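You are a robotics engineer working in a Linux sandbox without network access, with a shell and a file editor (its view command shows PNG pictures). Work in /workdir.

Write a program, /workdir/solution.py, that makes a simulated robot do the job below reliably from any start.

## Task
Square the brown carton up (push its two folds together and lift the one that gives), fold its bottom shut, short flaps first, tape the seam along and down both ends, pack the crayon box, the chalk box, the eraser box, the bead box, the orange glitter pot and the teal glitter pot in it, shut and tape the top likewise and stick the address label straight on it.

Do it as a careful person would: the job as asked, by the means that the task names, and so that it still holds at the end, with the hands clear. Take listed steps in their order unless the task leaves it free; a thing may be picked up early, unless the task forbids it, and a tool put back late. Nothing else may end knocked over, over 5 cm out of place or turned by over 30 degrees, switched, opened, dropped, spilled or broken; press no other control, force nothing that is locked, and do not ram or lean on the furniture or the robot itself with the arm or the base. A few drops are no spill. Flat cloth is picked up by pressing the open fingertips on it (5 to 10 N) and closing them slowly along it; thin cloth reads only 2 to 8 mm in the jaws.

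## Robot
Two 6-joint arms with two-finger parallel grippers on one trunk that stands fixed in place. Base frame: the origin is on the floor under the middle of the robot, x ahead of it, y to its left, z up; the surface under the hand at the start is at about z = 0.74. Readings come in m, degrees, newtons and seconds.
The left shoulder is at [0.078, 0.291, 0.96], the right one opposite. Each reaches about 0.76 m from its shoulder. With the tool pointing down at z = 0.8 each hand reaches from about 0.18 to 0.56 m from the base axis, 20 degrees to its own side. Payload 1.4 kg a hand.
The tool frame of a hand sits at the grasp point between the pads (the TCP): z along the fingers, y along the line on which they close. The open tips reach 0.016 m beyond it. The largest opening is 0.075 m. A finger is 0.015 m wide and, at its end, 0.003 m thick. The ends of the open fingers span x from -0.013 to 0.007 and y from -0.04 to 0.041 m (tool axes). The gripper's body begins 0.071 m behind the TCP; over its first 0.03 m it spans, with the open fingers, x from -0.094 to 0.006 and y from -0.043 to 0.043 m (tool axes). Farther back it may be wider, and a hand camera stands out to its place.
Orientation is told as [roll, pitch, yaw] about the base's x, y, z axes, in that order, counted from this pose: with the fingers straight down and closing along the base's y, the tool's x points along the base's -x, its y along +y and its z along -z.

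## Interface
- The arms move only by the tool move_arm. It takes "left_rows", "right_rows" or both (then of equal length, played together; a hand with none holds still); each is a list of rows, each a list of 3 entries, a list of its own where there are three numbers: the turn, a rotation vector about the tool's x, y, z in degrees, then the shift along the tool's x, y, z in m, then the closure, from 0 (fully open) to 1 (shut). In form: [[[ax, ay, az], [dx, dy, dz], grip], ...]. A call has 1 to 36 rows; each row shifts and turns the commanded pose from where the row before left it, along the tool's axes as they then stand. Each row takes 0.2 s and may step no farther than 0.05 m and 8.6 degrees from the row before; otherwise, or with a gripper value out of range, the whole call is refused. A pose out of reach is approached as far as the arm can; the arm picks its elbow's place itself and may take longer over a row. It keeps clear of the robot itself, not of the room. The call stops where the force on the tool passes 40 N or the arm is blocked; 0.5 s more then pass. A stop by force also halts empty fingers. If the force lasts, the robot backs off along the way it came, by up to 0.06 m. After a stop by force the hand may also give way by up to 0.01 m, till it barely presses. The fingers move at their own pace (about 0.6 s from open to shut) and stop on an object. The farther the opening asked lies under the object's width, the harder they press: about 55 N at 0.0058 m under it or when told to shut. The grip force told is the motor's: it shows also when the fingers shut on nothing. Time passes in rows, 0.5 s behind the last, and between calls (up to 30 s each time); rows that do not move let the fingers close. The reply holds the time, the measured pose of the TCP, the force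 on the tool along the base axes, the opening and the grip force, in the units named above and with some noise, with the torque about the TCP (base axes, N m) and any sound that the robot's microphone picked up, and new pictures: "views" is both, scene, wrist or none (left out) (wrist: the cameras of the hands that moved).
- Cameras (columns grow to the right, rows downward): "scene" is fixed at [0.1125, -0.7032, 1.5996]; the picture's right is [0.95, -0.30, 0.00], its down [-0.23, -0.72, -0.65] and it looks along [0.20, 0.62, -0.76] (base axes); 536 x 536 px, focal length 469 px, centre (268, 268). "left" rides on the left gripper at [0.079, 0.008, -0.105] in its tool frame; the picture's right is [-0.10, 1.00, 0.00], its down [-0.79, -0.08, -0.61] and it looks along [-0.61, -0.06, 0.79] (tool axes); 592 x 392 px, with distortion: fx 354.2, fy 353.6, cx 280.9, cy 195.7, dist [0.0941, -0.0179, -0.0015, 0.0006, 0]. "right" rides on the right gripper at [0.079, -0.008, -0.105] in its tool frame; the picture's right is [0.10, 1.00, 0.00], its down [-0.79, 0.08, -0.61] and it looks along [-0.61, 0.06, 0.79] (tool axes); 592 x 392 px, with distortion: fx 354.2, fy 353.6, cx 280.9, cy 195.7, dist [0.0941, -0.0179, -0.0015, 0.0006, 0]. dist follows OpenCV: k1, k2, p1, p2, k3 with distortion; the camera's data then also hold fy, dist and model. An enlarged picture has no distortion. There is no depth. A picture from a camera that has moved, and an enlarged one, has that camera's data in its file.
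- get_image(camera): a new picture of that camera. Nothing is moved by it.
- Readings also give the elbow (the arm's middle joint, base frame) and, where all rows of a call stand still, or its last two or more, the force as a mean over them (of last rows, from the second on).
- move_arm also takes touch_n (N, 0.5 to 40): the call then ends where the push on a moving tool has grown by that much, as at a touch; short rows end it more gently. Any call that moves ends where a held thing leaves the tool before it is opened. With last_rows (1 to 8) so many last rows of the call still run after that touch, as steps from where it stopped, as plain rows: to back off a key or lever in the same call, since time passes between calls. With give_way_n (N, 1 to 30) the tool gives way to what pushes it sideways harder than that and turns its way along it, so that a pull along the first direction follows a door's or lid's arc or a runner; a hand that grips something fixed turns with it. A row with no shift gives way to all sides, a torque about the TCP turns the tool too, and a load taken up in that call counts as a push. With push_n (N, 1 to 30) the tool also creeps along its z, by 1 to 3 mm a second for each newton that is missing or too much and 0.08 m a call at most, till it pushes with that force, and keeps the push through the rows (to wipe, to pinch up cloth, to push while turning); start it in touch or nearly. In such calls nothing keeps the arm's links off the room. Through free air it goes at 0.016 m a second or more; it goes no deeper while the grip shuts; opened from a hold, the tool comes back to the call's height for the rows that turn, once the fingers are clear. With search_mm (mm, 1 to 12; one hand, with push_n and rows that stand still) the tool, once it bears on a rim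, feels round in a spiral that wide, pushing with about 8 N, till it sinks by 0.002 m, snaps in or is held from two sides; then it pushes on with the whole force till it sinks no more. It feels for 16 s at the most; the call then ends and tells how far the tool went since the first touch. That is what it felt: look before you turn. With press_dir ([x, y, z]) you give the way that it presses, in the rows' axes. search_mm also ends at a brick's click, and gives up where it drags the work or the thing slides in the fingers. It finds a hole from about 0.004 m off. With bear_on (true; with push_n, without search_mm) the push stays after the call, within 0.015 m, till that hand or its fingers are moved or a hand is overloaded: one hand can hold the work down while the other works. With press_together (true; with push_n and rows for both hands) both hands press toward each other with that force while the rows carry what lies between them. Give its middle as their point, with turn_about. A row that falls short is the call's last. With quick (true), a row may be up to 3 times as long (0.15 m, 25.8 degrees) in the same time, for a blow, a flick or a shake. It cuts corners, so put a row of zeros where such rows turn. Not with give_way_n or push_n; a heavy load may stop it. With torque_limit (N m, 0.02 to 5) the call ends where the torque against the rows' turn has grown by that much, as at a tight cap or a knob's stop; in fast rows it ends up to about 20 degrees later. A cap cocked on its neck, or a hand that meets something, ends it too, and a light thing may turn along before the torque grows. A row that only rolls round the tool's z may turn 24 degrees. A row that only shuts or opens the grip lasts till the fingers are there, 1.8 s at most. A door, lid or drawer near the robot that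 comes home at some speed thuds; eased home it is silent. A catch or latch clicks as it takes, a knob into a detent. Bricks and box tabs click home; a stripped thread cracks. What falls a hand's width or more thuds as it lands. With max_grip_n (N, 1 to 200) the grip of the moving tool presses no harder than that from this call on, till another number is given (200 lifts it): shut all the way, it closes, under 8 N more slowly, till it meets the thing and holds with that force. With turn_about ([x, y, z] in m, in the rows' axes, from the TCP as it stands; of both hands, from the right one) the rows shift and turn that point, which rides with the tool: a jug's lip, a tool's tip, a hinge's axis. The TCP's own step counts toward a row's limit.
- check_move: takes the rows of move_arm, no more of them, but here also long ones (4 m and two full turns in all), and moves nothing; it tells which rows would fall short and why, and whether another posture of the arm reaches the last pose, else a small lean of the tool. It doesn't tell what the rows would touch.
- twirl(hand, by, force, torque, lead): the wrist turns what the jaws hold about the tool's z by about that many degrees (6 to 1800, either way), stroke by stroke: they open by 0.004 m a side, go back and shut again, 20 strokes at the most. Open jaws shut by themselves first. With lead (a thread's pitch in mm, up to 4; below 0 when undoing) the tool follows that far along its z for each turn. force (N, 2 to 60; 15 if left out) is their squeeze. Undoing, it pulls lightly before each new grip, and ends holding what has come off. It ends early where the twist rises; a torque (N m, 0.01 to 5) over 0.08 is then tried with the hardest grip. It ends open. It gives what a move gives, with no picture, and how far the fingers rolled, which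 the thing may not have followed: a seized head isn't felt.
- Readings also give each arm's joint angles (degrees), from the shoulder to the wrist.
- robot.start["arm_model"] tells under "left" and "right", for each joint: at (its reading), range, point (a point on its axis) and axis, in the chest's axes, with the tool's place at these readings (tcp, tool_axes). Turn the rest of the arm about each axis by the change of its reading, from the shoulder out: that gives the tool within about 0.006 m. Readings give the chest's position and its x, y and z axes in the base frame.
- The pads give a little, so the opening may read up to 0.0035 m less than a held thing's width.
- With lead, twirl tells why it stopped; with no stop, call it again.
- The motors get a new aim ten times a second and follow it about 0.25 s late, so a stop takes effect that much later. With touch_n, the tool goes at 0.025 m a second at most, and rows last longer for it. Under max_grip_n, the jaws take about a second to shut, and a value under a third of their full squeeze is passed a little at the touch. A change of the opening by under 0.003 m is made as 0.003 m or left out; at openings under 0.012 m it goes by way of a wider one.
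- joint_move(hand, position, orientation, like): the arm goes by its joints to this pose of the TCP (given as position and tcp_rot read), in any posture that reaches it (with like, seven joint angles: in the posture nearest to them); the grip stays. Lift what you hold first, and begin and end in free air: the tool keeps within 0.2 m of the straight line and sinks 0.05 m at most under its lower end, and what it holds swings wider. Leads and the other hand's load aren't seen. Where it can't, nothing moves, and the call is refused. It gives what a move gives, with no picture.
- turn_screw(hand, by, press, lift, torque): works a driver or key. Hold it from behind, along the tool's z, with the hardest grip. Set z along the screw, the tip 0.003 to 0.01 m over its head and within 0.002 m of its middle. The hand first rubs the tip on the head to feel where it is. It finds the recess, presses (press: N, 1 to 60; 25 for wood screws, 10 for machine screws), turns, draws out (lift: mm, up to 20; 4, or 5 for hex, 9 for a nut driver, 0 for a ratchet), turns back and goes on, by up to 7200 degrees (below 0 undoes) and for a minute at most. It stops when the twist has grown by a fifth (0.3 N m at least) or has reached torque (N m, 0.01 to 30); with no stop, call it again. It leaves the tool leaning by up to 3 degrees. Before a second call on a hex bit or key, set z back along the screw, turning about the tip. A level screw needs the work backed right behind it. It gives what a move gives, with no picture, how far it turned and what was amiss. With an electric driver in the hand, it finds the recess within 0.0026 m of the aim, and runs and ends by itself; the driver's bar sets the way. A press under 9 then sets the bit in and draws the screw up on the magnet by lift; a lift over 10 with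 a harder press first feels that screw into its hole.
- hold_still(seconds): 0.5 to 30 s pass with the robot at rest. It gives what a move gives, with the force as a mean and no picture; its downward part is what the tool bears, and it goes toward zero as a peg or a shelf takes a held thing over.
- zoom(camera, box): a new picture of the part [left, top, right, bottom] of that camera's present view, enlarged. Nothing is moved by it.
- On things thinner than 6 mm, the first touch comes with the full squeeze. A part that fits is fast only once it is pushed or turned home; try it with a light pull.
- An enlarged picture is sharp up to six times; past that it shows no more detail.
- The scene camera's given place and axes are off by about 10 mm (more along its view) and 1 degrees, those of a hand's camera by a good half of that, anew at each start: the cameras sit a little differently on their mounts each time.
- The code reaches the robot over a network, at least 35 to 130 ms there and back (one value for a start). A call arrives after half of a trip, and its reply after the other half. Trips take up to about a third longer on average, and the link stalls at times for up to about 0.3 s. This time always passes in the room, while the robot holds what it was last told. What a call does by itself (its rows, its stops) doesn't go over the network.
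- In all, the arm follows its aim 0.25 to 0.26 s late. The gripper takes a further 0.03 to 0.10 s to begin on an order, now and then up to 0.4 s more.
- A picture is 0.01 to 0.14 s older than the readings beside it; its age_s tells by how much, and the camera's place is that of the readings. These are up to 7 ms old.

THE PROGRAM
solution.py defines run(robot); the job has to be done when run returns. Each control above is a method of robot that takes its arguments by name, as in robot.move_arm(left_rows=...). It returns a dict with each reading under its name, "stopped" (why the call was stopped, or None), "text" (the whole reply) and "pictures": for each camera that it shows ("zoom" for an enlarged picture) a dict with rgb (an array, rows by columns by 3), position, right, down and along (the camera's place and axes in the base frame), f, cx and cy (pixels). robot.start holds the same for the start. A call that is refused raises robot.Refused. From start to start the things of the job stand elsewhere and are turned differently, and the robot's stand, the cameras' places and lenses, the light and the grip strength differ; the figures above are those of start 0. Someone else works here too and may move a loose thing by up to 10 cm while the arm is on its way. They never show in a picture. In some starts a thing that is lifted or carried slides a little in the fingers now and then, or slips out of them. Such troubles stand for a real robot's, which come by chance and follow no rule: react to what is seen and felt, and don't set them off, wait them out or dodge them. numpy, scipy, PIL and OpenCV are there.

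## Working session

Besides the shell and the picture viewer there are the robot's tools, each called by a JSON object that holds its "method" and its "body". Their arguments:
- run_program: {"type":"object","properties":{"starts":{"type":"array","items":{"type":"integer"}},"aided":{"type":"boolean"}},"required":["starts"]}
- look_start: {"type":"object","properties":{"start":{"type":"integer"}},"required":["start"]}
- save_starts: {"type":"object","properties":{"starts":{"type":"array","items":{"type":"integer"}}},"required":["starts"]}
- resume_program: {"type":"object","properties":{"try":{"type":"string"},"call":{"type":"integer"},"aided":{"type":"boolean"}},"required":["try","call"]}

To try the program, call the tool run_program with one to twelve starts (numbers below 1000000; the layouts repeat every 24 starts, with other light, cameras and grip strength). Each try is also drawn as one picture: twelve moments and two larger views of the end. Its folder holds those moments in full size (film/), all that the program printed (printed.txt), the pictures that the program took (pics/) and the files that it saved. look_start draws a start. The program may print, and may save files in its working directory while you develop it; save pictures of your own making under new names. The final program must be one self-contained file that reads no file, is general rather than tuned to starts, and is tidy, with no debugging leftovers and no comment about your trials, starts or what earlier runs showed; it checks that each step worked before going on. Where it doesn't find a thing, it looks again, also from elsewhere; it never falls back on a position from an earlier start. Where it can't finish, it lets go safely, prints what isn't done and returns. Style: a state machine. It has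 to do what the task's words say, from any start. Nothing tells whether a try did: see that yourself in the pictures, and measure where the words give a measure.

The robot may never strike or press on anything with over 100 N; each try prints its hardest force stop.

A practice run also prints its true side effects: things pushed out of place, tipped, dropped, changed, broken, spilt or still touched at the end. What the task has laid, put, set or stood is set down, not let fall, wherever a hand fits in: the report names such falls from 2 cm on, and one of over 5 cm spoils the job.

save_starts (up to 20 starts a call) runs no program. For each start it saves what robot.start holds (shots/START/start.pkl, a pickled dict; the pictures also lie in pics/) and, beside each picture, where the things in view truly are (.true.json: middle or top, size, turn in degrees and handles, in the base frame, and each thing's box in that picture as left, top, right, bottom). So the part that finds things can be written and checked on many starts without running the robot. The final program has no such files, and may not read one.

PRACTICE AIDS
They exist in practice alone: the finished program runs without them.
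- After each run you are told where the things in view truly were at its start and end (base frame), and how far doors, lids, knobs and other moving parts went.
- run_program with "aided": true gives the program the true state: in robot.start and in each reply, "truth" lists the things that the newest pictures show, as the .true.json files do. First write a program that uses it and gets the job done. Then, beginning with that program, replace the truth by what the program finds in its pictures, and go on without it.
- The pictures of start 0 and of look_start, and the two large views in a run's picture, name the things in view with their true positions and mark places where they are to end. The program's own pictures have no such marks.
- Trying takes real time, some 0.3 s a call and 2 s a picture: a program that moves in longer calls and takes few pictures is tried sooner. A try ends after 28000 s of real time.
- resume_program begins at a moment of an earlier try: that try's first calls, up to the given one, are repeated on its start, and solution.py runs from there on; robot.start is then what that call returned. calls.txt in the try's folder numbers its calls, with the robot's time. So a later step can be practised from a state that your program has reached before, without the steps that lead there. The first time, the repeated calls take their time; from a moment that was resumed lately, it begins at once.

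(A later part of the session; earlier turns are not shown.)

```bash
cd /workdir/dev && cat > t71.py <<'E'
from off import *
import os
b=fake_body()
def hidden(eye,h,P,pts):
    m,r=b.arms[h].balls(b.arms[h].angles(P)[None],.075)
    return (np.linalg.norm(np.cross(unit(pts-eye)[:,None],m[0]-eye),axis=-1)<r+.01).any(1).mean()
work=grid((.3,-.2),(.66,.2),.02,.8).reshape(-1,3); goods=grid((.25,.1),(.75,.5),.02,.76).reshape(-1,3); gun=grid((.25,-.6),(.7,-.1),.02,.76).reshape(-1,3)
for n in range(100,140):
    s=pickle.load(open('/workdir/shots/%d/start.pkl'%n,'rb')); c=Camera(s['pictures']['scene'])
    if c.pose.R[2,2]>-.93: print(n,c.pose.p,c.pose.R[:,2],int(c.f[0]),' '.join('%s %s'%(h,ints([100*hidden(c.pose.p,h,PARK[h],p) for p in (work,goods,gun)])) for h in HANDS))
E
python3 t71.py
```

```text
100 [ 0.2   -0.732  1.522] [ 0.246  0.65  -0.719] 453 left (0,0,0) right (0,0,0)
111 [0.06  0.277 2.139] [ 0.327 -0.173 -0.929] 604 left (0,1,0) right (0,0,0)
115 [ 0.022 -0.006  1.805] [ 0.375 -0.034 -0.927] 522 left (0,0,0) right (0,0,0)
118 [ 0.283 -1.198  1.544] [ 0.138  0.819 -0.557] 736 left (0,0,0) right (0,0,0)
127 [ 0.239 -0.59   1.61 ] [ 0.176  0.586 -0.791] 437 left (0,0,0) right (0,0,0)
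133 [-0.014  0.294  2.11 ] [ 0.321 -0.185 -0.929] 704 left (0,5,0) right (0,0,0)
135 [0.192 0.98  1.74 ] [ 0.244 -0.662 -0.709] 736 left (5,36,0) right (0,0,0)
```

```bash
cd /workdir && python3 dev/mont.py tmp/m.png 3 0.8 runs/140_start79/pics/000_scene.png shots/135/pics/000_scene.png shots/118/pics/000_scene.png shots/22/pics/000_scene.png runs/140_start87/pics/000_scene.png runs/140_start89/pics/000_scene.png
```

```text
(no output)
```

View /workdir/tmp/m.png

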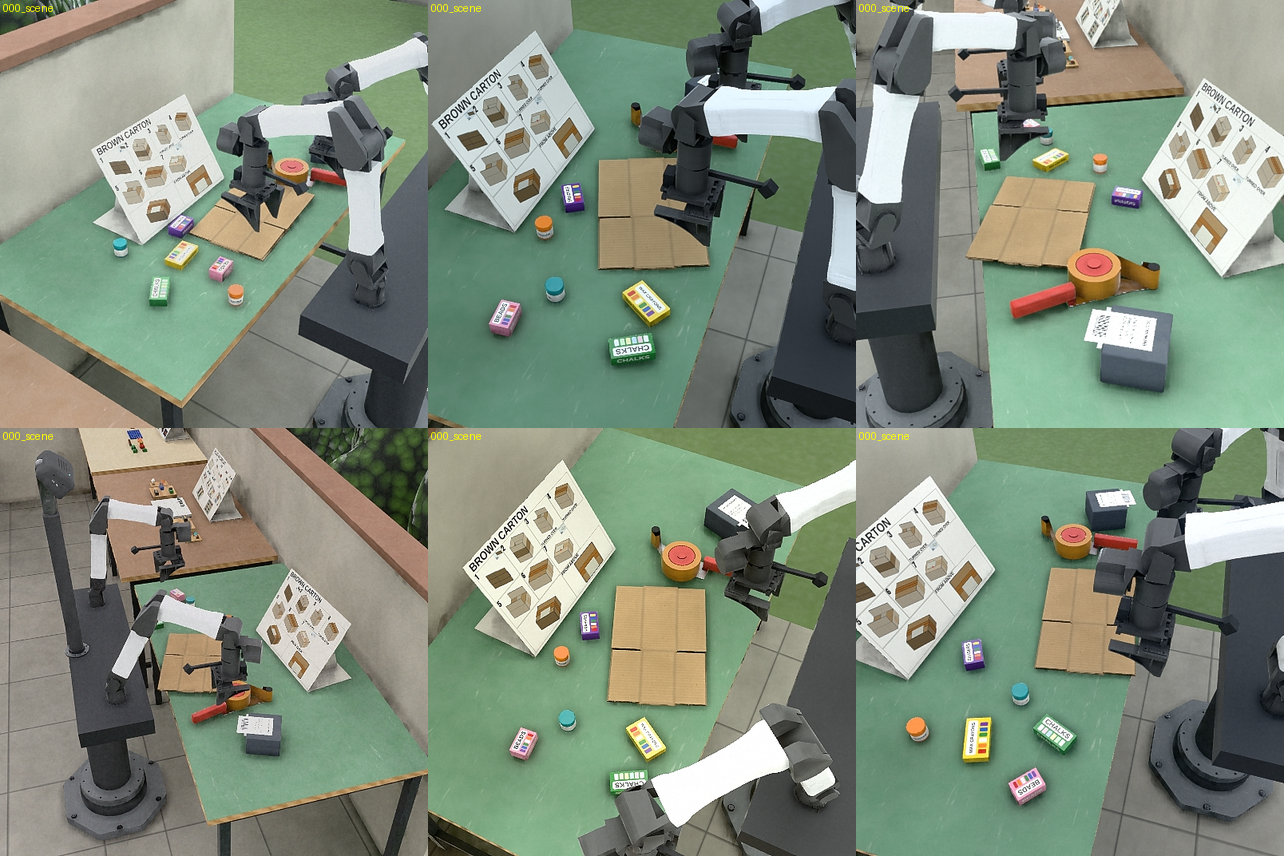

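```bash
cd /workdir && cat src/g5_pack.py; W=200 dev/r.sh 140_start82 | grep -v "attitude\|drag" | sed -n 14,40p
```

```text
# ---------------------------------------------------------------- packing
#
# The hand with its camera is nearly as long as the carton. It lays the flat boxes in the far half, leaning
# far over and wholly inside, and stands the pots at the near end with its camera outside the near flap.

Good = namedtuple("Good", "size goes_to tilts")
Grip = namedtuple("Grip", "turn along height tilt skew lean")
FLOOR, DIVIDE = -.040, .004
GENTLE = 12
GOODS = {"crayon box": Good(vec(.092, .052, .02), vec(.047, -.027, 0), (34, 46)),
         "chalk box": Good(vec(.084, .044, .024), vec(.051, .031, 0), (34, 46)),
         "eraser box": Good(vec(.07, .045, .028), vec(.058, -.025, .02), (34, 46)),
         "bead box": Good(vec(.06, .04, .03), vec(.062, .03, .024), (34, 46)),
         "orange glitter pot": Good(vec(.038, .038, .042), vec(-.07, -.027, 0), (-6, 14)),
         "teal glitter pot": Good(vec(.038, .038, .042), vec(-.07, .027, 0), (-6, 14))}


def is_round(good):
    return good.size[0] == good.size[1]


def solid(good, place):
    return block(place, good.size * vec(-.5, -.5, 0), good.size * vec(.5, .5, 1))


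def rim(good):
    """Points round the bottom and the top of a thing."""
    if is_round(good):
        return np.array([vec(cos(a) / 2, sin(a) / 2, z) for a in range(0, 360, 45) for z in (0, 1)]) * good.size
    return corners_of(solid(good, BASE))


def gripping(grip):
    """The tool pose of a grip in the thing's frame. Closing jaws take the skew and the lean out of it."""
    return tip_at(rot(Z, grip.turn) @ vec(grip.along, 0, grip.height),
                  rot(Z, grip.turn + grip.skew) @ rot(X, grip.lean) @ pointing(0, grip.tilt))


def section(good, grip):
    """How much of the opening a thing takes up."""
    width = good.size[1] if grip.turn % 180 == 0 else good.size[0]
    return width / cos(grip.skew) + .015 * abs(sin(grip.skew))


def grips(good, to_pack):
    """All grips on a thing, or only those in which it can be packed."""
    length, _, height = good.size
    if is_round(good):
        return [Grip(turn, 0, .028 if tilt < 30 else .024, tilt, 0, 0)
                for turn in range(0, 360, 10) for tilt in range(0, 29 if to_pack else 57, 4)]
    ends = [length / 2 - .02] + ([] if to_pack else [0, .024 - length / 2])
    options = [Grip(turn, along, height / 2 - .003 + .0003 * abs(lean), tilt, skew, lean)
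               for turn in range(0, 360, 180 if to_pack else 90) for along in (ends if turn % 180 == 0 else [0])
               for tilt in range(26 if to_pack else 2, 51, 4) for skew in range(-24, 25, 6) for lean in (-6, 0, 6)]
    return [grip for grip in options if section(good, grip) < .065]


def best_grip(body, name, place, to_pack):
    """The best grip on a thing where it lies, and the room that it leaves."""
    good = GOODS[name]
    options = grips(good, to_pack)
    around = [part for key, thing in body.things.items() if key != name for part in getattr(thing, "panels", [thing])]
    poses = stack([place @ gripping(grip) for grip in options])
    rooms = np.min([body.ease("left", poses.shifted(up * Z), around, width=opening(good), touched=[TABLE_TOP])
                    for up in (0, .06)], 0)
    liked = np.mean(good.tilts)
    best = np.argmin(crowding(rooms[:, None], 12) + [
        .5 * abs(grip.tilt - liked) + .03 * grip.skew ** 2 + .15 * grip.lean ** 2 for grip in options])
    log("  grip", name, to_pack, options[best], round(rooms[best]))
    return options[best], rooms[best]


def opening(good):
    return min(good.size[1] + .028, WIDEST)


def over_good(body, name, place, grip):
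    good = GOODS[name]
    body.approach("left", (place @ gripping(grip)).shifted(.06 * Z), closure(max(opening(good), section(good, grip) + .02)), 0)


def pick(body, name, place, grip):
    """From above a thing, take it up gently; tell whether the jaws hold it."""
    good, arm = GOODS[name], body.left
    pose = place @ gripping(grip)
    width = section(good, grip._replace(skew=0))
    body.move(left=pose.shifted((good.size[2] - grip.height + .008) * Z), speed=.1)
    body.settle("left")
    body.move(left=pose, speed=.06)
    body.settle("left", tries=1)
    body.shut("left", GENTLE)
    arms("shut", ["left"])
    del body.things[name]
    grip = grip._replace(skew=0, lean=0, height=grip.height + (arm.tip - pose @ TIP)[2])
    arm.carry(gripping(grip).inverse(), np.c_[rim(good), np.full(len(rim(good)), .002)], .4, good.size[2] / 2 * Z)
    body.move(left=pose.shifted(.06 * Z), speed=.1)
    return abs(arm.width - width) < .006


def draw_in(body, name, place):
    """Press a fingertip on a thing that lies too far off for a good grip, and drag it nearer."""
    good, inward = GOODS[name], unit((body.left.foot - place.p) * vec(1, 1, 0))
    around = [getattr(thing, "hull", thing) for key, thing in body.things.items() if key != name]
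    shift = max((.07 * rot(Z, swing) @ inward for swing in (0, -15, 15, -30, 30, -45, 45)),
                key=lambda shift: min(gap(solid(good, place.shifted(shift)), around), .012))
    parts = np.linspace(0, 1, 6)
    spots = place.p + good.size[2] * Z - .008 * inward + parts[:, None] * shift
    R = body.attitude("left", spots[::5], around, [[TABLE_TOP, solid(good, place.shifted(by))] for by in (0, shift)], [body.right.q])
    body.approach("left", tip_at(spots[0] + .02 * Z, R), 1, 0)
    body.move(left=[tip_at(spots[0], R), -4 * Z], speed=.04); arms("on", ["left"])
    body.bear("left", [(tip_at(spot, R), -4 * Z) for spot in spots[1:]], vec(.6, .6, 0))
    body.move(left=[FREE, body.left.aimed.shifted(.04 * Z)], speed=.08)
    return place.shifted(shift)


def release(body, pose):
    arm = body.left
    body.move(left=pose, speed=.05)
    body.settle("left", tries=1)
    arm.carry()
    body.move(left=[closure(arm.width + .014)] * 3, max_grip_n=200)


def set_aside(body, name, places):
    """Put the held thing down at the best of these places, turned so that it can be taken up for packing."""
    good, arm = GOODS[name], body.left
    tool = arm.held.inverse()
    turn = heading(tool.R[:, 1]) - 90
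    places = [level(x, y, TABLE, heading((x - .06, y - .3)) + swing - turn) for x, y in places for swing in (-30, 0, 30)]
    again = gripping(Grip(turn, good.size[0] / 2 - .02, good.size[2] / 2, np.mean(good.tilts), 0, 0))
    around = body.solids[1:]
    rooms = np.transpose([body.ease("left", stack([place @ pose for place in places]).shifted(up * Z), around, width=WIDEST)
                          for pose, up in ((tool, 0), (tool, .08), (again, 0))])
    best = np.argmin(crowding(rooms, 22) + [20 * norm(place.p - arm.tip) for place in places])
    place = places[best]
    log("  aside", place.p, round(place.yaw), ints(rooms[best]))
    body.travel("left", (place @ tool).shifted(.08 * Z))
    body.move(left=(place @ tool).shifted(.015 * Z), speed=.1)
    body.settle("left")
    release(body, place @ tool)
    body.things[name] = solid(good, place)
    body.move(left=arm.aimed.shifted(.07 * Z), speed=.1)
    return place


def way_in(body, carton, good):
    """Tool poses from the held thing's place in the carton up to above the flaps."""
    arm, sides = body.left, carton.walls + carton.flaps_up(None)
    points = arm.held @ rim(good)
    middle = points.mean(0)
    turns = np.array([rot(Z, swing) @ rot(X, lean) @ pointing(0, tilt) for swing in range(-12, 13, 4)
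                      for lean in range(-16, 17, 4) for tilt in np.linspace(*good.tilts, 5)])
    lowest = (turns @ (points - middle).T)[:, 2].min(1)
    tilted = np.degrees(np.arccos((turns @ arm.held.R)[:, 2, 2].clip(-1, 1)))
    shifts = vec(*[(x, y, z) for x in np.arange(-.012, .013, .003) for y in (-.006, -.003, 0, .003, .006)
                   for z in (np.arange(0, .03, .004) if is_round(good) else [0])])
    places = (good.goes_to + FLOOR * Z - lowest[:, None] * Z - turns @ middle)[:, None] + shifts
    poses = Pose(carton.pose @ places.reshape(-1, 3), carton.pose.R @ np.repeat(turns, len(shifts), 0))
    more = dict(obstacles=sides, width=arm.width + .014)
    rooms = body.ease("left", poses, **more)
    across = places[:, :, 1:2] + (turns @ points.T)[:, None, 1]
    over_the_middle = np.maximum(np.sign(good.goes_to[1]) * (DIVIDE - across), 0).max(-1)
    best = np.argmin(crowding(rooms[:, None], 13) + (.08 * tilted[:, None] ** 2 + (1500 * over_the_middle) ** 2
                                                     + np.abs(shifts) @ vec(300, 300, 2500)).ravel())
    way = [Pose(poses.p[best], poses.R[best])]
    log("  in", ints(1000 * carton.pose.local(way[0] @ TIP)), "room", round(rooms[best]), "tilted", round(tilted[best // len(shifts)]), "up", shifts[best % len(shifts)], "over %.0f yaw %.0f" % (1000 * over_the_middle.ravel()[best], wrap(heading((turns[best // len(shifts)] @ arm.held.R)[:, 0]), 180)), ints(100 * turns[best // len(shifts)][:, 2]))
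    steps = vec(*[(x / 1000, y / 1000, .024) for x in range(-12, 13, 3) for y in range(-12, 13, 3)] * 2)
    tilts = np.repeat([0, 4], len(steps) // 2)
    while (way[-1] @ points)[:, 2].min() < carton.hinge(LEFT).p[2] + FLAP + .02:
        ahead = [tip_at(way[-1] @ TIP + part * steps @ carton.pose.R.T, Rotation.from_rotvec(
            -part * tilts[:, None] * carton.pose.R[:, 1], degrees=True).as_matrix() @ way[-1].R) for part in (1, .5, 1.5)]
        rooms = np.min([body.ease("left", poses, **more) for poses in ahead], 0)
        best = np.argmin(crowding(rooms[:, None], 24) + 300 * np.abs(steps).sum(1) + 2 * tilts)
        way.append(Pose(ahead[0].p[best], ahead[0].R[best]))
    return way


def put_in(body, carton, name):
    """Set the held thing down in the carton."""
    way = way_in(body, carton, GOODS[name])
    body.travel("left", way[-1].shifted(.015 * Z))
    body.move(left=way[-1], speed=.08)
    body.settle("left"); dbg("above")
    body.move(left=way[-2:0:-1], speed=.06); dbg("in")
    if body.left.width < .012:
        raise Trouble(f"the {name} has slipped")
    release(body, way[0]); dbg("let go")
    body.move(left=way[1:], speed=.08)
   #88 bead box (372,146) 73 o0.42 c1.56 s1.00 err (2,-9) 0
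   #88 orange glitter pot (583,161) 0 o0.70 c1.71 s1.00 err (1,-9) 0
   #88 teal glitter pot (348,307) 0 o0.75 c1.70 s1.00 err (2,-11) 0
   #89 flat (436,-105) -123.5
  squaring rooms (8,10,12)
  work [ 0.47  -0.05   0.861] flat [ 0.436 -0.105  0.74 ] -124 -> [0.45 0.   0.74] -100
== shift_gun #89 t110 wall 140
   #92 gun (465,-334) -1 o0.91 c1.63 s0.51 err (-1,-3) 2
#99 t132 gun r (409,-352,743) e(0,-2,-2) r(0,0,0) f(0,-1,1) w22 F4 L(-7,9,-16)
  gun rest [ 0.27 -0.45  0.74] 50 35 24
   #108 gun (276,-446) 50 o0.87 c1.49 s0.55 err (-2,-2) 1
== make_room #109 t158 wall 203
   #112 eraser box (306,45) -2 o0.38 c1.55 s1.00 err (-2,-7) 0
  grip eraser box False Grip(turn=0, along=np.float64(0.015000000000000003), height=np.float64(0.011), tilt=26, skew=0, lean=0) 11
   gone? 8456 0.07
  #119 t171 move_arm !!  left hand out of reach, approached as far as the arm can: row 2 (row 2: the arm would meet the robot's body; short by 0.015 m and 0.0 degrees)
#119 t171 trouble l (318,48,790) e(0,0,0) r(0,0,0) f(0,0,0) w75 F2 L(0,0,0) | r (130,-603,933) e(-2,-1,-1) r(0,0,0) f(0,1,1) w50 F5 L(10,-9,10)
   #120 trouble T(432,-89,723) -10 tilt72 
TROUBLE make_room left hand out of reach, approached as far as the arm can: row 2 (row 2: the arm would meet the robot @make_room:2897>take:2880>pick:1981>move:693>play:644
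== make_room #125 t180 wall 220
   #128 eraser box (307,45) -2 o0.37 c1.54 s1.00 err (-1,-7) 0
  grip eraser box False Grip(turn=0, along=np.float64(0.015000000000000003), height=np.float64(0.011), tilt=26, skew=0, lean=0) 11
   gone? 8013 0.03
  #133 t190 move_arm !!  left hand out of reach, approached as far as the arm can: row 2 (row 2: the arm would meet the robot's body; short by 0.017 m and 0.0 degrees)
#133 t190 trouble l (321,45,794) e(0,0,0) r(0,0,0) f(0,0,0) w75 F3 L(0,0,0) | r (130,-604,934) e(-2,-2,0) r(0,0,0) f(0,1,1) w50 F3 L(10,-9,10)
   #134 trouble T(432,-89,723) -10 tilt72 
TROUBLE make_room left hand out of reach, approached as far as the arm can: row 2 (row 2: the arm would meet the robot @make_room:2897>take:2880>pick:1981>move:693>play:644
```

```bash
cd /workdir && grep -n "TROUBLE\|^== \|!!" runs/140_start90/log.txt | grep -v "heard: rip" | cut -c1-230 | sed -n 10,40p; grep -n "TROUBLE" runs/140_start87/log.txt | cut -c1-260
```

```text
60:== stand_up #172 t283 wall 341
65:== true_up #183 t325 wall 396
72:== crease #201 t374 wall 466
81:== crease #216 t408 wall 499
83:== centre #217 t408 wall 502
84:== fold #217 t408 wall 502
118:  #278 t508 move_arm !!  left hand out of reach, approached as far as the arm can: row 2 (row 2: the arm would meet the other arm; short by 0.003 m and 1.0 degrees)
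119:  #279 t509 move_arm !!  left hand out of reach, approached as far as the arm can: row 1 (row 1: the arm would meet the other arm; short by 0.025 m and 3.0 degrees)
122:TROUBLE fold left hand out of reach, approached as far as the arm can: row 1 (row 1: the arm would meet the other @fold:2967>right_flap:1688>move:693>play:647>play:644
123:== review #288 t530 wall 674
125:== centre #297 t551 wall 701
129:  #304 t580 move_arm !! stopped in row 5 (right hand): the force on the tool passed its limit at 40 N (the readings are from after the stop); the commanded pose is now the measured one stopped in row 5 (right hand): the force 
132:TROUBLE centre stopped in row 5 (right hand): the force on the tool passed its limit at 40 N (the readings are from @centre:3035>slide_carton:3030>slide:1291>move:693>play:644
133:== centre #313 t595 wall 737
137:  #323 t616 move_arm !! stopped in row 4 (right hand): the force on the tool passed its limit at 40 N (the readings are from after the stop); the commanded pose is now the measured one stopped in row 4 (right hand): the force 
140:TROUBLE centre stopped in row 4 (right hand): the force on the tool passed its limit at 40 N (the readings are from @centre:3035>slide_carton:3030>slide:1295>clamp:734>move:693>play:644
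141:== centre #332 t632 wall 771
145:  #341 t651 move_arm !! stopped in row 4 (right hand): the force on the tool passed its limit at 42 N (the readings are from after the stop); the commanded pose is now the measured one stopped in row 4 (right hand): the force 
148:TROUBLE centre stopped in row 4 (right hand): the force on the tool passed its limit at 42 N (the readings are from @centre:3035>slide_carton:3030>slide:1291>move:693>play:644
149:== centre #350 t666 wall 799
153:  #359 t686 move_arm !! stopped in row 5 (right hand): the force on the tool passed its limit at 40 N (the readings are from after the stop); the commanded pose is now the measured one stopped in row 5 (right hand): the force 
156:TROUBLE centre stopped in row 5 (right hand): the force on the tool passed its limit at 40 N (the readings are from @centre:3035>slide_carton:3030>slide:1291>move:693>play:644
157:== centre #368 t702 wall 829
335:TROUBLE pack the eraser box is not held @pack:3054>take:2881
348:TROUBLE pack stopped in row 1 (left hand): the held thing left the tool; the commanded pose is now the measured o @pack:3054>take:2880>pick:1990>move:693>play:647>play:644
496:TROUBLE fold left hand out of reach, approached as far as the arm can: row 1 (row 1: the arm would meet the other @fold:2967>right_flap:1688>move:693>play:644
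528:TROUBLE fold left hand out of reach, approached as far as the arm can: row 1 (row 1: the arm would meet the other @fold:2967>right_flap:1688>move:693>play:647>play:644
560:TROUBLE fold left hand out of reach, approached as far as the arm can: row 2 (row 2: the arm would meet the other @fold:2967>right_flap:1688>move:693>play:644
```

```bash
cd /workdir && sed -n 84,136p runs/140_start90/log.txt | cut -c1-215;  sed -n 468,496p runs/140_start87/log.txt | cut -c1-215
```

```text
== fold #217 t408 wall 502
  stance F (0.01, 18, -15) (20,17,17,17,17,15,15,14)
  stance N (0.015, 12, -5) (28,26,25,23,21,16,16,16)
  hold left L (-0.09, 64, -1) (30,28,26,23,21,16,16)
  hold left R (0.08, -56, 1) (44,42,36,29,23,31,36)
  attitude right (14,18,12,18,20,18,20,18,20,18,20,18,20,18,20,18,18,18,20,18,20) (20,35,-91)
#223 t424 bear r (391,49,972) e(2,1,7) r(1,-1,0) f(0,-2,-5) w0 F10 L(10,-12,10)
#224 t425 bear r (405,39,966) e(1,3,8) r(1,-1,0) f(0,-2,-4) w0 F8 L(10,-12,10)
#225 t426 bear r (421,25,949) e(5,-1,3) r(0,-1,0) f(-1,-1,-5) w0 F8 L(10,-12,10)
#226 t427 bear r (431,9,929) e(7,0,-4) r(-1,-2,0) f(-1,-3,-4) w0 F11 L(10,-12,10)
#227 t428 bear r (429,6,921) e(0,0,-2) r(0,0,0) f(1,0,-7) w0 F8 L(-6,9,-10)
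#228 t428 bear r (425,5,913) e(-5,1,-2) r(1,2,0) f(1,1,-8) w0 F10 L(-10,9,-10)
#229 near r (-71,21,52) e(-5,-2,-2) r2 f(1,1,-8) w0 T(470,-53,861) -36  Lb:82 Rb:69 Kw:93 Lw:87 in (468,-51,901) -35.0
   #235 carton (473,-56,861) -35 th90 (74,65,2,-3) o0.86 c1.60 s0.66 |  Lb:82 Rb:68 Kw:93 Lw:87 in (468,-51,901) -35.0
#237 fork l (-65,77,47) e(2,0,5) r2 f(7,0,-10) w35 | r (-68,19,42) e(1,-7,-12) r3 f(1,0,-3) w0 T(473,-56,861) -35  Lb:103 Rb:69 Kw:90 Lw:90 in (473,-56,901) -35.0
#239 off l (-64,75,46) e(3,0,5) r2 f(6,0,-10) w35 | r (-108,31,89) e(1,-4,-8) r2 f(-1,2,1) w0 T(475,-53,861) -34  Lb:103 Kw:93 Lw:87 in (472,-51,901) -32.0
#245 t454 bear r (459,-7,934) e(-2,-1,-3) r(-1,0,0) f(0,1,-5) w0 F4 L(10,9,-8)
#246 t455 bear r (459,-7,933) e(0,-2,0) r(-1,0,0) f(0,2,-5) w0 F4 L(10,9,-10)
#247 t456 bear r (458,-6,929) e(1,-3,1) r(0,-1,0) f(0,2,-6) w0 F4 L(10,9,-10)
#248 t457 bear r (459,-3,920) e(3,-4,10) r(0,-1,0) f(-1,2,-6) w0 F11 L(10,-9,10)
#249 t458 bear r (458,-4,906) e(1,-4,1) r(-1,0,-1) f(-1,1,-5) w0 F8 L(10,-9,8)
#250 toe l (-63,74,44) e(2,0,3) r2 f(5,0,-9) w35 | r (-41,30,45) e(3,-3,1) r1 f(-1,0,-5) w0 T(475,-51,861) -34  Lb:106 Rb:104 Kw:92 Lw:88 in (472,-49,901) -33.0
#252 foot l (-88,75,90) e(-1,1,-2) r1 f(-9,0,4) w35 | r (-41,30,32) e(10,-3,-11) r2 f(-2,1,-5) w0 T(475,-51,861) -34  Lb:103 Rb:115 Kw:92 Lw:88 in (472,-49,901) -33.0
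   #254 carton (477,-54,861) -33 th90 (90,90,2,-3) o0.90 c1.60 s0.90 |  Lb:104 Rb:115 Kw:92 Lw:88 in (472,-49,901) -33.0
#257 t470 bear l (423,31,935) e(-1,1,0) r(-2,0,0) f(-3,1,-3) w3 F9 L(10,9,-10)
#258 t472 bear l (419,24,919) e(0,1,0) r(-1,0,0) f(-3,1,-3) w3 F8 L(10,9,-10)
#259 68 l (-87,34,58) e(-1,1,0) r1 f(-3,-1,-3) w3 | r (-17,36,127) e(-1,0,-12) r1 f(1,-1,4) w0 T(473,-53,861) -34  Kb:74 Lb:88 Rb:89 Kw:93 Lw:87 in (471,-51,901) -33.0
   #261 carton (480,-59,861) -33 th90 (90,90,2,69) o0.91 c1.65 s1.16 |  Kb:74 Lb:88 Rb:89 Kw:93 Lw:87 in (471,-51,901) -33.0
#265 t487 above l (418,24,919) e(-1,1,-1) r(0,0,0) f(-2,1,-4) w3 F7 L(10,9,-10) | r (550,-65,954) e(2,0,-1) r(0,0,0) f(-1,0,0) w0 F6 L(-1,1,11)
#267 on l (-87,33,56) e(-2,1,-2) r1 f(-2,-1,-4) w3 | r (64,21,67) e(-6,-10,4) r2 f(1,2,-7) w0 T(472,-52,861) -34  Kb:77 Lb:88 Rb:89 Kw:93 Lw:87 Rw:87 in (470,-49,901) -33.0
#269 out l (-100,1,66) e(0,0,-6) r1 f(-3,0,-1) w20 | r (66,21,62) e(-7,-9,-1) r2 f(0,2,-6) w0 T(469,-60,862) -25  Kb:81 Lb:89 Rb:90 Kw:93 Lw:87 Rw:87 in (467,-58,902) -25.0
#270 t492 flat l (380,-15,927) e(0,1,-6) r(0,0,0) f(-3,1,-1) w20 F6 L(-10,9,10) | r (537,-70,914) e(-12,-6,2) r(-1,2,-1) f(2,2,-8) w0 F6 L(-3,9,-10)
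#272 pinned l (-100,2,67) e(0,1,-6) r0 f(-3,0,-1) w20 | r (66,20,52) e(-8,-9,1) r2 f(1,2,-14) w0 T(469,-59,861) -25  Kb:90 Lb:90 Rb:90 Kw:93 Lw:87 Rw:87 in (466,-57,901) -25.0
   #277 carton (472,-61,861) -25 th90 (90,90,2,90) o0.94 c1.73 s0.85 |  Kb:90 Lb:90 Rb:90 Kw:93 Lw:87 Rw:87 in (466,-57,901) -25.0
  #278 t508 move_arm !!  left hand out of reach, approached as far as the arm can: row 2 (row 2: the arm would meet the other arm; short by 0.003 m and 1.0 degrees)
  #279 t509 move_arm !!  left hand out of reach, approached as far as the arm can: row 1 (row 1: the arm would meet the other arm; short by 0.025 m and 3.0 degrees)
#279 t509 trouble l (370,-92,1000) e(0,0,0) r(0,0,0) f(0,0,0) w45 F5 L(0,0,0) | r (538,-68,913) e(-11,-5,1) r(-1,2,-1) f(1,1,-14) w0 F14 L(-3,9,-10)
   #280 trouble T(470,-58,861) -25  Kb:90 Lb:90 Rb:90 Kw:93 Lw:87 Rw:87 in (467,-57,901) -25.0
TROUBLE fold left hand out of reach, approached as far as the arm can: row 1 (row 1: the arm would meet the other @fold:2967>right_flap:1688>move:693>play:647>play:644
== review #288 t530 wall 674
   #297 carton (480,-62,861) -25 th88 (84,89,0,52) o0.93 c1.79 s2.81 |  Kb:52 Lb:85 Kw:93 Lw:87 in (473,-59,901) -24.0
== centre #297 t551 wall 701
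  attitudes (22,22,20) (15,-85,-50) (15,-85,-50)
  attitudes (21,24,24) (48,82,-31) (48,82,-31)
  slide 3 of 3 (50,80,-15,50,-80,-15) (131,134,131)
  #304 t580 move_arm !! stopped in row 5 (right hand): the force on the tool passed its limit at 40 N (the readings are from after the stop); the commanded pose is now the measured one stopped in row 5 (right hand):
#304 t580 trouble l (563,-2,842) e(0,0,0) r(0,0,0) f(0,0,0) w0 F5 L(0,0,0) | r (501,-182,865) e(0,0,0) r(0,0,0) f(0,0,0) w0 F12 L(0,0,0)
   #305 trouble T(477,-59,861) -26  Kb:52 Rb:89 Kw:93 Rw:87 in (473,-59,901) -24.0
TROUBLE centre stopped in row 5 (right hand): the force on the tool passed its limit at 40 N (the readings are from @centre:3035>slide_carton:3030>slide:1291>move:693>play:644
== centre #313 t595 wall 737
  attitudes (22,22,20) (15,-85,-50) (15,-85,-50)
  attitudes (21,24,24) (48,82,-31) (48,82,-31)
  slide 3 of 3 (50,80,-15,50,-80,-15) (130,130,129)
#1028 t1922 bear r (424,-7,823) e(-3,-1,-18) r(0,2,0) f(0,0,-6) w0 F10 L(-10,9,-10)
#1029 near r (-72,-6,36) e(-2,-3,-18) r2 f(0,0,-6) w0 T(487,-42,787) -35  Kb:90 Fb:90 Rb:90 Rt:105 Kw:93 Rw:87 in (488,-45,748) 144.0
   #1034 carton (474,-43,788) -37 th90 (80,25,3,1) o0.84 c1.72 s0.58 |  Fb:90 Rb:90 Rt:106 Kw:93 Rw:87 in (488,-45,748) 144.0
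#1036 fork l (-76,71,39) e(-1,-2,-2) r1 f(3,0,-6) w35 | r (-64,-14,28) e(6,-11,-27) r5 f(0,0,-1) w0 T(487,-42,787) -35  Fb:90 Rb:90 Rt:112 Kw:93 Rw:87 in (488,-45,748) 144.0
#1038 off l (-75,71,40) e(-1,-2,-2) r0 f(2,0,-6) w35 | r (-109,-3,86) e(2,-6,-11) r3 f(-1,3,1) w0 T(486,-42,787) -35  Kb:90 Rb:90 Rt:112 Kw:93 Rw:87 in (488,-45,748) 144.0
#1042 t1945 bear r (472,-2,882) e(-6,1,-2) r(0,2,0) f(1,1,-5) w0 F9 L(-10,9,-10)
#1043 t1946 bear r (467,2,871) e(0,-4,0) r(0,1,0) f(1,3,-6) w0 F6 L(-6,9,-10)
#1044 t1947 bear r (464,4,859) e(4,-6,4) r(-1,-1,-1) f(0,4,-8) w0 F8 L(10,9,-10)
#1045 t1948 bear r (464,7,832) e(5,-9,-4) r(-1,-1,-1) f(-1,2,-6) w0 F8 L(10,-9,10)
#1046 t1949 bear r (465,7,830) e(5,-8,-2) r(-2,-1,-1) f(-1,2,-5) w0 F7 L(10,-9,10)
#1047 toe l (-76,70,39) e(-1,-2,-2) r1 f(2,0,-6) w35 | r (-45,29,43) e(9,-4,-2) r2 f(-2,1,-5) w0 T(485,-43,787) -35  Kb:90 Rb:90 Lt:103 Rt:113 Kw:93 Rw:87 in (488,-45,748) 144.0
#1049 foot l (-93,73,93) e(3,1,1) r1 f(-7,-1,4) w35 | r (-48,30,36) e(13,-4,-8) r2 f(-2,2,-6) w0 T(485,-43,787) -35  Kb:90 Rb:90 Lt:110 Rt:100 Kw:93 Rw:87 in (488,-45,748) 144.0
   #1051 carton (474,-42,788) -37 th90 (90,90,3,1) o0.86 c1.73 s0.73 |  Kb:90 Rb:90 Lt:110 Rt:100 Kw:93 Rw:87 in (488,-45,748) 144.0
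#1054 t1962 bear l (427,41,862) e(0,-4,0) r(-2,0,0) f(-3,2,-3) w3 F7 L(10,1,-10)
#1055 t1963 bear l (424,37,850) e(1,-3,-1) r(-1,0,0) f(-3,1,-3) w3 F7 L(10,-9,-10)
#1056 68 l (-95,30,63) e(3,-2,-1) r1 f(-3,-1,-3) w3 | r (-30,30,126) e(-3,-1,-13) r2 f(1,-1,4) w0 T(484,-43,787) -36  Rb:90 Kt:68 Lt:87 Rt:89 Kw:93 Rw:87 in (486,-46,748) 144.0
   #1058 carton (473,-43,788) -36 th90 (90,90,3,73) o0.86 c1.81 s1.38 |  Rb:90 Kt:68 Lt:87 Rt:89 Kw:93 Rw:87 in (486,-46,748) 144.0
#1062 t1977 above l (424,37,849) e(1,-3,-2) r(0,0,0) f(-3,1,-3) w3 F8 L(10,-9,-10) | r (543,-51,883) e(2,0,-2) r(0,-1,0) f(-1,0,-1) w0 F8 L(10,-3,3)
#1064 on l (-96,30,60) e(3,-1,-4) r1 f(-3,-1,-4) w3 | r (47,19,73) e(-4,-7,4) r2 f(2,4,-11) w0 T(484,-43,787) -36  Rb:90 Kt:71 Lt:88 Rt:89 Lw:87 Rw:87 in (486,-45,748) 144.0
#1066 out l (-116,10,75) e(1,1,-8) r2 f(-4,-1,1) w20 | r (49,19,59) e(-6,-13,-10) r4 f(2,3,-9) w0 T(477,-55,787) -27  Kt:83 Lt:89 Rt:90 Kw:93 Lw:87 Rw:87 in (480,-56,748) 152.0
#1067 t1982 flat l (378,10,863) e(1,2,-8) r(2,1,0) f(-3,1,1) w20 F5 L(-10,9,10) | r (529,-61,838) e(-11,-9,-1) r(-3,3,0) f(4,2,-11) w0 F13 L(10,9,-10)
#1069 pinned l (-118,11,76) e(0,3,-8) r2 f(-3,-1,1) w20 | r (49,21,50) e(-6,-11,-1) r3 f(2,3,-17) w0 T(477,-55,787) -28  Lb:90 Kt:90 Lt:90 Rt:90 Kw:93 Lw:87 Rw:87 in (480,-56,748) 152.0
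  #1072 t1990 move_arm !!  left hand out of reach, approached as far as the arm can: row 1 (row 1: the arm would meet the other arm; short by 0.003 m and 0.0 degrees)
  #1073 t1991 move_arm !!  left hand out of reach, approached as far as the arm can: row 1 (row 1: the arm would meet the other arm; short by 0.009 m and 1.0 degrees)
   #1075 carton (468,-55,788) -29 th90 (90,90,4,90) o0.91 c1.79 s0.93 |  Kb:90 Lb:90 Kt:90 Lt:90 Kw:93 Lw:87 in (480,-56,748) 152.0
  #1076 t1996 move_arm !!  left hand out of reach, approached as far as the arm can: row 1 (row 1: the arm would meet the other arm; short by 0.018 m and 5.0 degrees)
#1076 t1996 trouble l (366,-54,938) e(0,0,0) r(0,0,0) f(0,0,0) w45 F5 L(0,0,0) | r (530,-59,837) e(-11,-7,-1) r(-2,2,0) f(3,2,-17) w0 F18 L(10,9,-9)
   #1077 trouble T(476,-55,787) -27  Kb:90 Lb:90 Kt:90 Lt:90 Kw:93 Lw:87 in (480,-56,748) 152.0
TROUBLE fold left hand out of reach, approached as far as the arm can: row 1 (row 1: the arm would meet the other @fold:2967>right_flap:1688>move:693>play:644
```

```bash
cd /workdir/dev && cat > t72.py <<'E'
from off import *
def pair(b,ql,qr,wl=.045):
    m,r=b.left.balls(ql[None],wl); n,s=b.right.balls(qr[None],0)
    d=np.linalg.norm(m[0][:,None]-n[0],axis=-1)-r[:,None]-s; k=np.unravel_index(d.argmin(),d.shape); return 'L%d R%d %.0f'%(k[0],k[1],1000*d.min())
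for ck,xy,yaw,tip in (('140_start90/ck_0217',(.472,-.061),-25,(.538,-.068,.913)),('140_start87/'+sorted(glob.glob('/workdir/runs/140_start87/ck_*_fold.pkl'))[1].split('/')[-1][:7],(.468,-.055),-29,(.530,-.059,.837))):
    job=load_job(ck); b=job.body; F=Folding(b,job.eyes,job.carton._replace(corner=90.)); print(ck,job.carton.pose.p,job.carton.pose.yaw)
    R=F.pin[1].R
    print('planned',[pair(b,b.left.angles(P),b.right.angles(F.pin[1])) for P in F.lean])
    pose=level(*xy,job.carton.pose.p[2],yaw); sh=pose@job.carton.pose.inverse()
    print('actual ',[pair(b,b.left.angles(sh@P),b.right.angles(tip_at(tip,R))) for P in F.lean])
    print('turned ',[pair(b,b.left.angles(sh@P),b.right.angles(sh@F.pin[1])) for P in F.lean], b.right.room(sh@F.pin[1]))
    C=F.shut(NEAR,FAR,LEFT)._replace(pose=pose)
    print('span   ',[pair(b,b.left.angles(P),b.right.angles(tip_at(tip,R)),.07) for P,_ in spanning(C,30)])
    print('span pl',[pair(b,b.left.angles(P),b.right.angles(F.pin[1]),.07) for P,_ in spanning(F.shut(NEAR,FAR,LEFT),30)])
E
python3 t72.py
```

```text
  stance F (0.01, 18, -15) (20,17,17,17,17,15,15,14)
  stance N (0.015, 12, -5) (28,26,25,23,21,16,16,16)
  hold left L (-0.09, 64, -1) (30,28,26,23,21,16,16)
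  hold left R (0.08, -56, 1) (44,42,36,29,23,31,36)
  attitude right (14,18,12,18,20,18,20,18,20,18,20,18,20,18,20,18,18,18,20,18,20) (20,35,-91)
140_start90/ck_0217 [ 0.471 -0.045  0.861] -37.196029994236014
planned ['L9 R35 56', 'L13 R35 65', 'L16 R35 61', 'L25 R35 61', 'L22 R35 66', 'L25 R35 64', 'L18 R35 52']
actual  ['L33 R4 40', 'L8 R4 54', 'L16 R35 56', 'L26 R35 57', 'L22 R35 63', 'L26 R35 60', 'L18 R35 51']
turned  ['L33 R4 40', 'L8 R2 52', 'L16 R35 61', 'L25 R35 61', 'L22 R35 66', 'L25 R35 64', 'L18 R35 52'] 12.777237645616566
span    ['L11 R35 46', 'L11 R35 55', 'L22 R35 59', 'L26 R35 60', 'L26 R35 59']
span pl ['L9 R17 50', 'L9 R17 55', 'L22 R35 60', 'L26 R35 62', 'L26 R35 61']
  stance F (0.01, 15, -15) (20,17,19,20,20,17,17,18)
  stance N (0.0, 3, 0) (28,24,23,21,19,15,15,16)
  hold left L (-0.09, 60, -1) (18,26,24,23,21,8,10)
  hold left R (0.08, -56, 1) (40,35,31,26,17,27,30)
  attitude right (19,21,17,21,23,21,23,21,19,21,23,21,23,21,23,21,19,21,23,21,23) (38,14,-91)
140_start87/ck_1017 [ 0.476 -0.043  0.788] -37.12267268172114
planned ['L17 R6 47', 'L17 R7 62', 'L17 R7 61', 'L17 R35 48', 'L26 R35 48', 'L17 R35 47', 'L26 R7 52']
actual  ['L17 R6 38', 'L17 R7 56', 'L17 R7 54', 'L17 R35 47', 'L26 R35 47', 'L17 R35 47', 'L26 R7 44']
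turned  ['L17 R6 43', 'L17 R7 62', 'L17 R7 61', 'L17 R35 48', 'L26 R35 48', 'L17 R35 47', 'L26 R7 52'] 25.88307871783268
span    ['L9 R32 47', 'L11 R35 45', 'L13 R35 48', 'L17 R35 50', 'L17 R35 48']
span pl ['L11 R35 47', 'L11 R35 44', 'L13 R35 49', 'L17 R35 50', 'L17 R35 48']
```

```bash
cd /workdir && cat > dev/z1.py <<'E'
def experiment(job, body):
    global log
    rnd = np.random.default_rng(5); data = []
    body.things["card"] = ANY_CARD
    for a in body.arms.values(): a.errors = np.zeros(22)
    body.move(left=closure(.045), right=1.0)
    def probe(hand, poses, kind):
        arm = body.arms[hand]; rows, at = [], arm.sent
        for P in poses:
            s = at.inverse() @ P; rows.append([rotvec(s.R).tolist(), s.p.tolist(), float(arm.grip)]); at = P
        try: r = body.robot._r.check_move(**{hand + '_rows': rows})
        except body.robot.Refused as e: return log('refused', e)
        data.append((kind, hand, arm.angles(stack(poses)), body.other(hand).q, r['text'], arm.width, body.other(hand).width))
        if len(data) < 4: log(r['text'][:900])
    body.park('right'); body.travel('left', tip_at(vec(.36, .15, .92), pointing(-20, 20)))
    n = 0
    while n < 170:
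        R = pointing(rnd.uniform(-110, 60), rnd.uniform(0, 70), rnd.uniform(-180, 180)); p = vec(rnd.uniform(.3, .45), rnd.uniform(-.15, .5), rnd.uniform(.745, .93))
        poses = [tip_at(p - .006 * k * X, R) for k in range(34)]; q = body.left.angles(stack(poses)); g = body.clearance('left', q, [])
        k = np.argmax(g < -.02)
        if g[0] > .05 and k > 0 and room_in_joints(q[:k + 1]).min() > 3: probe('left', poses, 'body'); n += 1
    for t in range(12):
        while True:
            P = tip_at(vec(rnd.uniform(.42, .58), rnd.uniform(-.1, .02), rnd.uniform(.86, .93)), pointing(rnd.uniform(0, 150), rnd.uniform(10, 45), rnd.uniform(-180, 180)))
            if body.ease('right', stack([P]), body.outlines, partner=body.left.angles(tip_at(vec(.33, .25, .98), pointing(-20, 20))))[0] > 12: break
        body.travel('left', tip_at(vec(.33, .25, .98), pointing(-20, 20))); body.travel('right', P); body.wait(.5)
        n = 0
        for _ in range(6000):
            R = pointing(rnd.uniform(-100, 0), rnd.uniform(15, 75), rnd.uniform(-180, 180)); p = vec(rnd.uniform(.3, .5), rnd.uniform(-.1, .15), rnd.uniform(.86, 1.08))
            d = unit(vec(rnd.uniform(-.2, 1), -1, rnd.uniform(-.5, .5)))
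            poses = [tip_at(p + .005 * k * d, R) for k in range(34)]; q = body.left.angles(stack(poses)); g = body.clearance('left', q, [], body.right.q)
            k = np.argmax(g < -.03)
            if g[0] > .05 and k > 0 and room_in_joints(q[:k + 1]).min() > 3 and body.clearance('left', q[:k + 1], []).min() > .03: probe('left', poses, 'arm'); n += 1
            if n >= 30: break
    pickle.dump(data, open('probe.pkl', 'wb'))
E
dev/b.sh dev/z1.py
```

```text
(no output)
```

{"method": "run_program", "body": {"starts": [12]}}

```text
start 12: the program ran to its end; ended at 165 s after 571 calls; force stops 0; side effects: none; picture: runs/143_start12/film.png
truly, at the start (base frame, m): brown carton middle [0.397, 0.204, 0.742], turned -90.0 degrees; crayon box middle [0.587, 0.189, 0.75], turned 38.0 degrees; brown carton inside top [0.357, 0.204, 0.818], turned -90.0 degrees; chalk box middle [0.353, 0.5, 0.752], turned 122.0 degrees; eraser box middle [0.683, 0.383, 0.754], turned 34.0 degrees; bead box middle [0.46, 0.548, 0.755], turned -141.0 degrees; orange glitter pot middle [0.454, 0.361, 0.761], turned 73.0 degrees; teal glitter pot middle [0.462, 0.461, 0.761], turned 142.0 degrees; address label middle [0.425, -0.325, 0.815], turned -90.0 degrees; brown carton back bottom flap middle [0.314, 0.054, 0.751], turned to 0.0 degrees (shut 90.0, open 0.0); brown carton back wall middle [0.398, 0.054, 0.751], turned to 178.0 degrees (shut 90.0, open 0.0); brown carton front bottom flap middle [0.313, 0.204, 0.742], turned to 0.0 degrees (shut 90.0, open 0.0); brown carton back top flap middle [0.482, 0.055, 0.751], turned to 0.0 degrees (shut 90.0, open 0.0); brown carton left bottom flap middle [0.317, 0.234, 0.748], turned to 0.0 degrees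 (shut 90.0, open 0.0); brown carton left wall middle [0.397, 0.234, 0.748], turned to 2.0 degrees (shut 90.0, open 0.0); red tape gun middle [0.464, -0.186, 0.769], turned 2.0 degrees
truly, at the end (base frame, m): brown carton middle [0.397, 0.204, 0.742], turned -90.0 degrees; crayon box middle [0.587, 0.189, 0.75], turned 38.0 degrees; brown carton inside top [0.357, 0.204, 0.818], turned -90.0 degrees; chalk box middle [0.353, 0.5, 0.752], turned 122.0 degrees; eraser box middle [0.683, 0.383, 0.754], turned 34.0 degrees; bead box middle [0.46, 0.548, 0.755], turned -141.0 degrees; orange glitter pot middle [0.454, 0.361, 0.761], turned 73.0 degrees; teal glitter pot middle [0.462, 0.461, 0.761], turned 142.0 degrees; address label middle [0.425, -0.325, 0.815], turned -90.0 degrees; red tape gun middle [0.464, -0.186, 0.769], turned 2.0 degrees; brown carton right wall middle [0.398, 0.024, 0.744], turned to 2.0 degrees (shut 90.0, open 0.0); brown carton right top flap middle [0.478, 0.025, 0.744], turned to -0.0 degrees (shut 90.0, open 0.0); brown carton back wall middle [0.398, 0.054, 0.751], turned to 178.0 degrees (shut 90.0, open 0.0); brown carton back top flap middle [0.482, 0.055, 0.751], turned to 0.0 degrees (shut 90.0, open 0.0); brown carton right bottom flap middle [0.318, 0.024, 0.744], turned to -0.0 degrees (shut 90.0, open 0.0); label feeder middle [0.451, -0.325, 0.777], turned -90.0 degrees
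truly, parts that move: brown carton back bottom flap turns from 90 (shut) to 0 (open) degrees: 0 at the start, 0 to 0 on the way, 0 at the end; brown carton back wall turns from 90 (shut) to 0 (open) degrees: 178 at the start, 178 to 178 on the way, 178 at the end; brown carton front bottom flap turns from 90 (shut) to 0 (open) degrees: 0 at the start, 0 to 0 on the way, 0 at the end; brown carton back top flap turns from 90 (shut) to 0 (open) degrees: 0 at the start, 0 to 0 on the way, 0 at the end; brown carton left bottom flap turns from 90 (shut) to 0 (open) degrees: 0 at the start, 0 to 0 on the way, 0 at the end; brown carton left wall turns from 90 (shut) to 0 (open) degrees: 2 at the start, 2 to 2 on the way, 2 at the end; brown carton front top flap turns from 90 (shut) to 0 (open) degrees: 0 at the start, 0 to 0 on the way, 0 at the end; brown carton left top flap turns from 90 (shut) to 0 (open) degrees: 0 at the start, 0 to 0 on the way, 0 at the end
state find_carton todo 10
```

```bash
cd /workdir && head -c 2500 runs/143_start12/log.txt; cd dev; cat > t73.py <<'E'
from off import *
D=pickle.load(open('/workdir/runs/143_start12/probe.pkl','rb')); b=fake_body()
for a in b.arms.values(): a.errors=np.zeros(22)
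print(Counter(re.sub(r'[\d.]+','N',d[4].split('\n')[0])[:110] for d in D).most_common(8))
E
python3 t73.py
```

```text
left hand would fall short: row 27, 28, 29, 30, 31, 32, 33, 34 (row 27: the arm would meet the robot's body; short by 0.007 m and 0.0 degrees; no clear posture reaches the last pose from here)
every row is in reach
left hand would fall short: row 23, 24, 25, 26, 27, 28, 29, 30, 31, 32, 33, 34 (row 23: the arm would meet the robot's body; short by 0.004 m and 0.0 degrees; no clear posture reaches the last pose from here; it does with the tool turned by [-13.0, -27.0, -5.0] degrees about the base axes)
end #41 t160 wall 182 ['square the carton up', 'fold the bottom shut and tape it', 'pack the crayon box', 'pack the chalk box', 'pack the eraser box', 'pack the bead box', 'pack the orange glitter pot', 'pack the teal glitter pot', 'fold the top shut and tape it', 'stick the label on']
[('every row is in reach', 197), ('left hand would fall short: row N, N, N, N, N, N, N, N (row N: the arm would meet the other arm; short by N m ', 21), ('left hand would fall short: row N (row N: the arm would meet the other arm; short by N m and N degrees; no cle', 21), ('left hand would fall short: row N, N (row N: the arm would meet the other arm; short by N m and N degrees; no ', 21), ('left hand would fall short: row N, N, N, N (row N: the arm would meet the other arm; short by N m and N degree', 19), ('left hand would fall short: row N, N, N, N, N, N (row N: the arm would meet the other arm; short by N m and N ', 19), ('left hand would fall short: row N, N, N, N, N (row N: the arm would meet the other arm; short by N m and N deg', 18), ('left hand would fall short: row N, N, N, N, N, N, N, N, N (row N: the arm would meet the other arm; short by N', 15)]
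```

```bash
cd /workdir/dev; cat > t73.py <<'E'
from off import *
D=pickle.load(open('/workdir/runs/143_start12/probe.pkl','rb')); b=fake_body()
for a in b.arms.values(): a.errors=np.zeros(22)
def first(t):
    m=re.search(r'\(row (\d+): ([^;]*)',t); return (int(m[1])-1,m[2]) if m else (None,'')
print(Counter((d[0],first(d[4])[1]) for d in D))
rows=[]
for kind,h,q,oq,t,w,ow in D:
    k,why_=first(t)
    if kind=='body' and k and 'body' in why_:
        m,r=b.left.balls(q[k][None],w); r=np.minimum(r,.022); d=(distance_to(STAND,m[0])-r)[4:]; j=d.argmin()+4
        rows.append((j,*(1000*m[0][j]),1000*d.min(),1000*b.clearance('left',q[k][None],[])[0]))
rows=np.array(sorted(rows,key=lambda r:-r[4])); print(len(rows)); print(rows[:25].round()); print(np.percentile(rows[:,4],[0,25,50,75]))
rows=[]
for kind,h,q,oq,t,w,ow in D:
    k,why_=first(t)
    if kind=='arm' and k and 'other' in why_:
        m,r=b.left.balls(q[k][None],w); n,s=b.right.balls(oq[None],ow); d=np.linalg.norm(m[0][:,None]-n[0],axis=-1)-r[:,None]-s; j=np.unravel_index(d.argmin(),d.shape)
        rows.append((*j,1000*d.min(),1000*b.clearance('left',q[k][None],[],oq)[0]))
rows=np.array(sorted(rows,key=lambda r:-r[3])); print(len(rows)); print(rows[:22].round().astype(int).tolist()); print(np.percentile(rows[:,3],[0,25,50,75,90]))
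E
python3 t73.py
```

```text
Counter({('arm', 'the arm would meet the other arm'): 208, ('arm', ''): 150, ('body', "the arm would meet the robot's body"): 120, ('body', ''): 47, ('body', 'joint 6 at its end (1 is at the shoulder)'): 2, ('body', 'the arm would meet the other arm'): 1, ('arm', 'joint 4 at its end (1 is at the shoulder)'): 1, ('arm', 'the arm is stretched'): 1})
120
[[  14.  212.  309.  937.   38.    3.]
 [  14.  193.  362.  954.   24.   -3.]
 [  33.  185.  185.  785.    8.    8.]
 [  40.  188.   29.  855.    7.    7.]
 [  35.  182.  373.  881.    5.   -7.]
 [  40.  186.  -56.  830.    5.    5.]
 [  40.  185.    5.  843.    4.    4.]
 [  33.  180.    5.  870.    3.   -9.]
 [  40.  184. -208.  850.    3.    3.]
 [  33.  179. -112.  878.    2.   -8.]
 [  10.  170.   13.  875.    2.   -2.]
 [  40.  183.   93.  861.    2.    2.]
 [  40.  183.  184.  844.    2.    2.]
 [  40.  183. -124.  811.    2.    2.]
 [  40.  182.  130.  785.    1.    1.]
 [  40.  181.  -53.  827.    0.    0.]
 [  15.  173.  433.  809.    0.  -14.]
 [  33.  177.  -21.  846.   -0.   -5.]
 [  40.  181. -190.  840.   -0.   -0.]
 [  26.  170. -130.  865.   -1.  -13.]
 [  40.  180.   10.  799.   -1.   -1.]
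 [  40.  179.  434.  817.   -2.   -2.]
 [  27.  175.  418.  933.   -2.   -2.]
 [  33.  175.  -90.  844.   -2.   -3.]
 [  35.  175.  388.  846.   -2.   -3.]]
[-72.478 -33.108 -18.925  -4.614]
208
[[13, 8, 20, 1], [8, 3, 43, 0], [35, 2, 39, -4], [17, 7, 19, -16], [17, 6, 4, -17], [9, 6, 8, -18], [9, 8, 1, -19], [8, 3, 24, -19], [40, 8, 5, -20], [26, 6, 15, -20], [35, 6, 14, -21], [19, 40, -10, -21], [8, 6, 4, -21], [17, 7, 19, -22], [8, 6, 8, -22], [17, 6, 1, -23], [8, 6, 3, -23], [17, 6, 8, -24], [9, 8, -3, -24], [18, 6, 11, -25], [8, 6, 4, -25], [17, 8, 2, -26]]
[-63.773 -46.23  -40.03  -32.724 -25.475]
```

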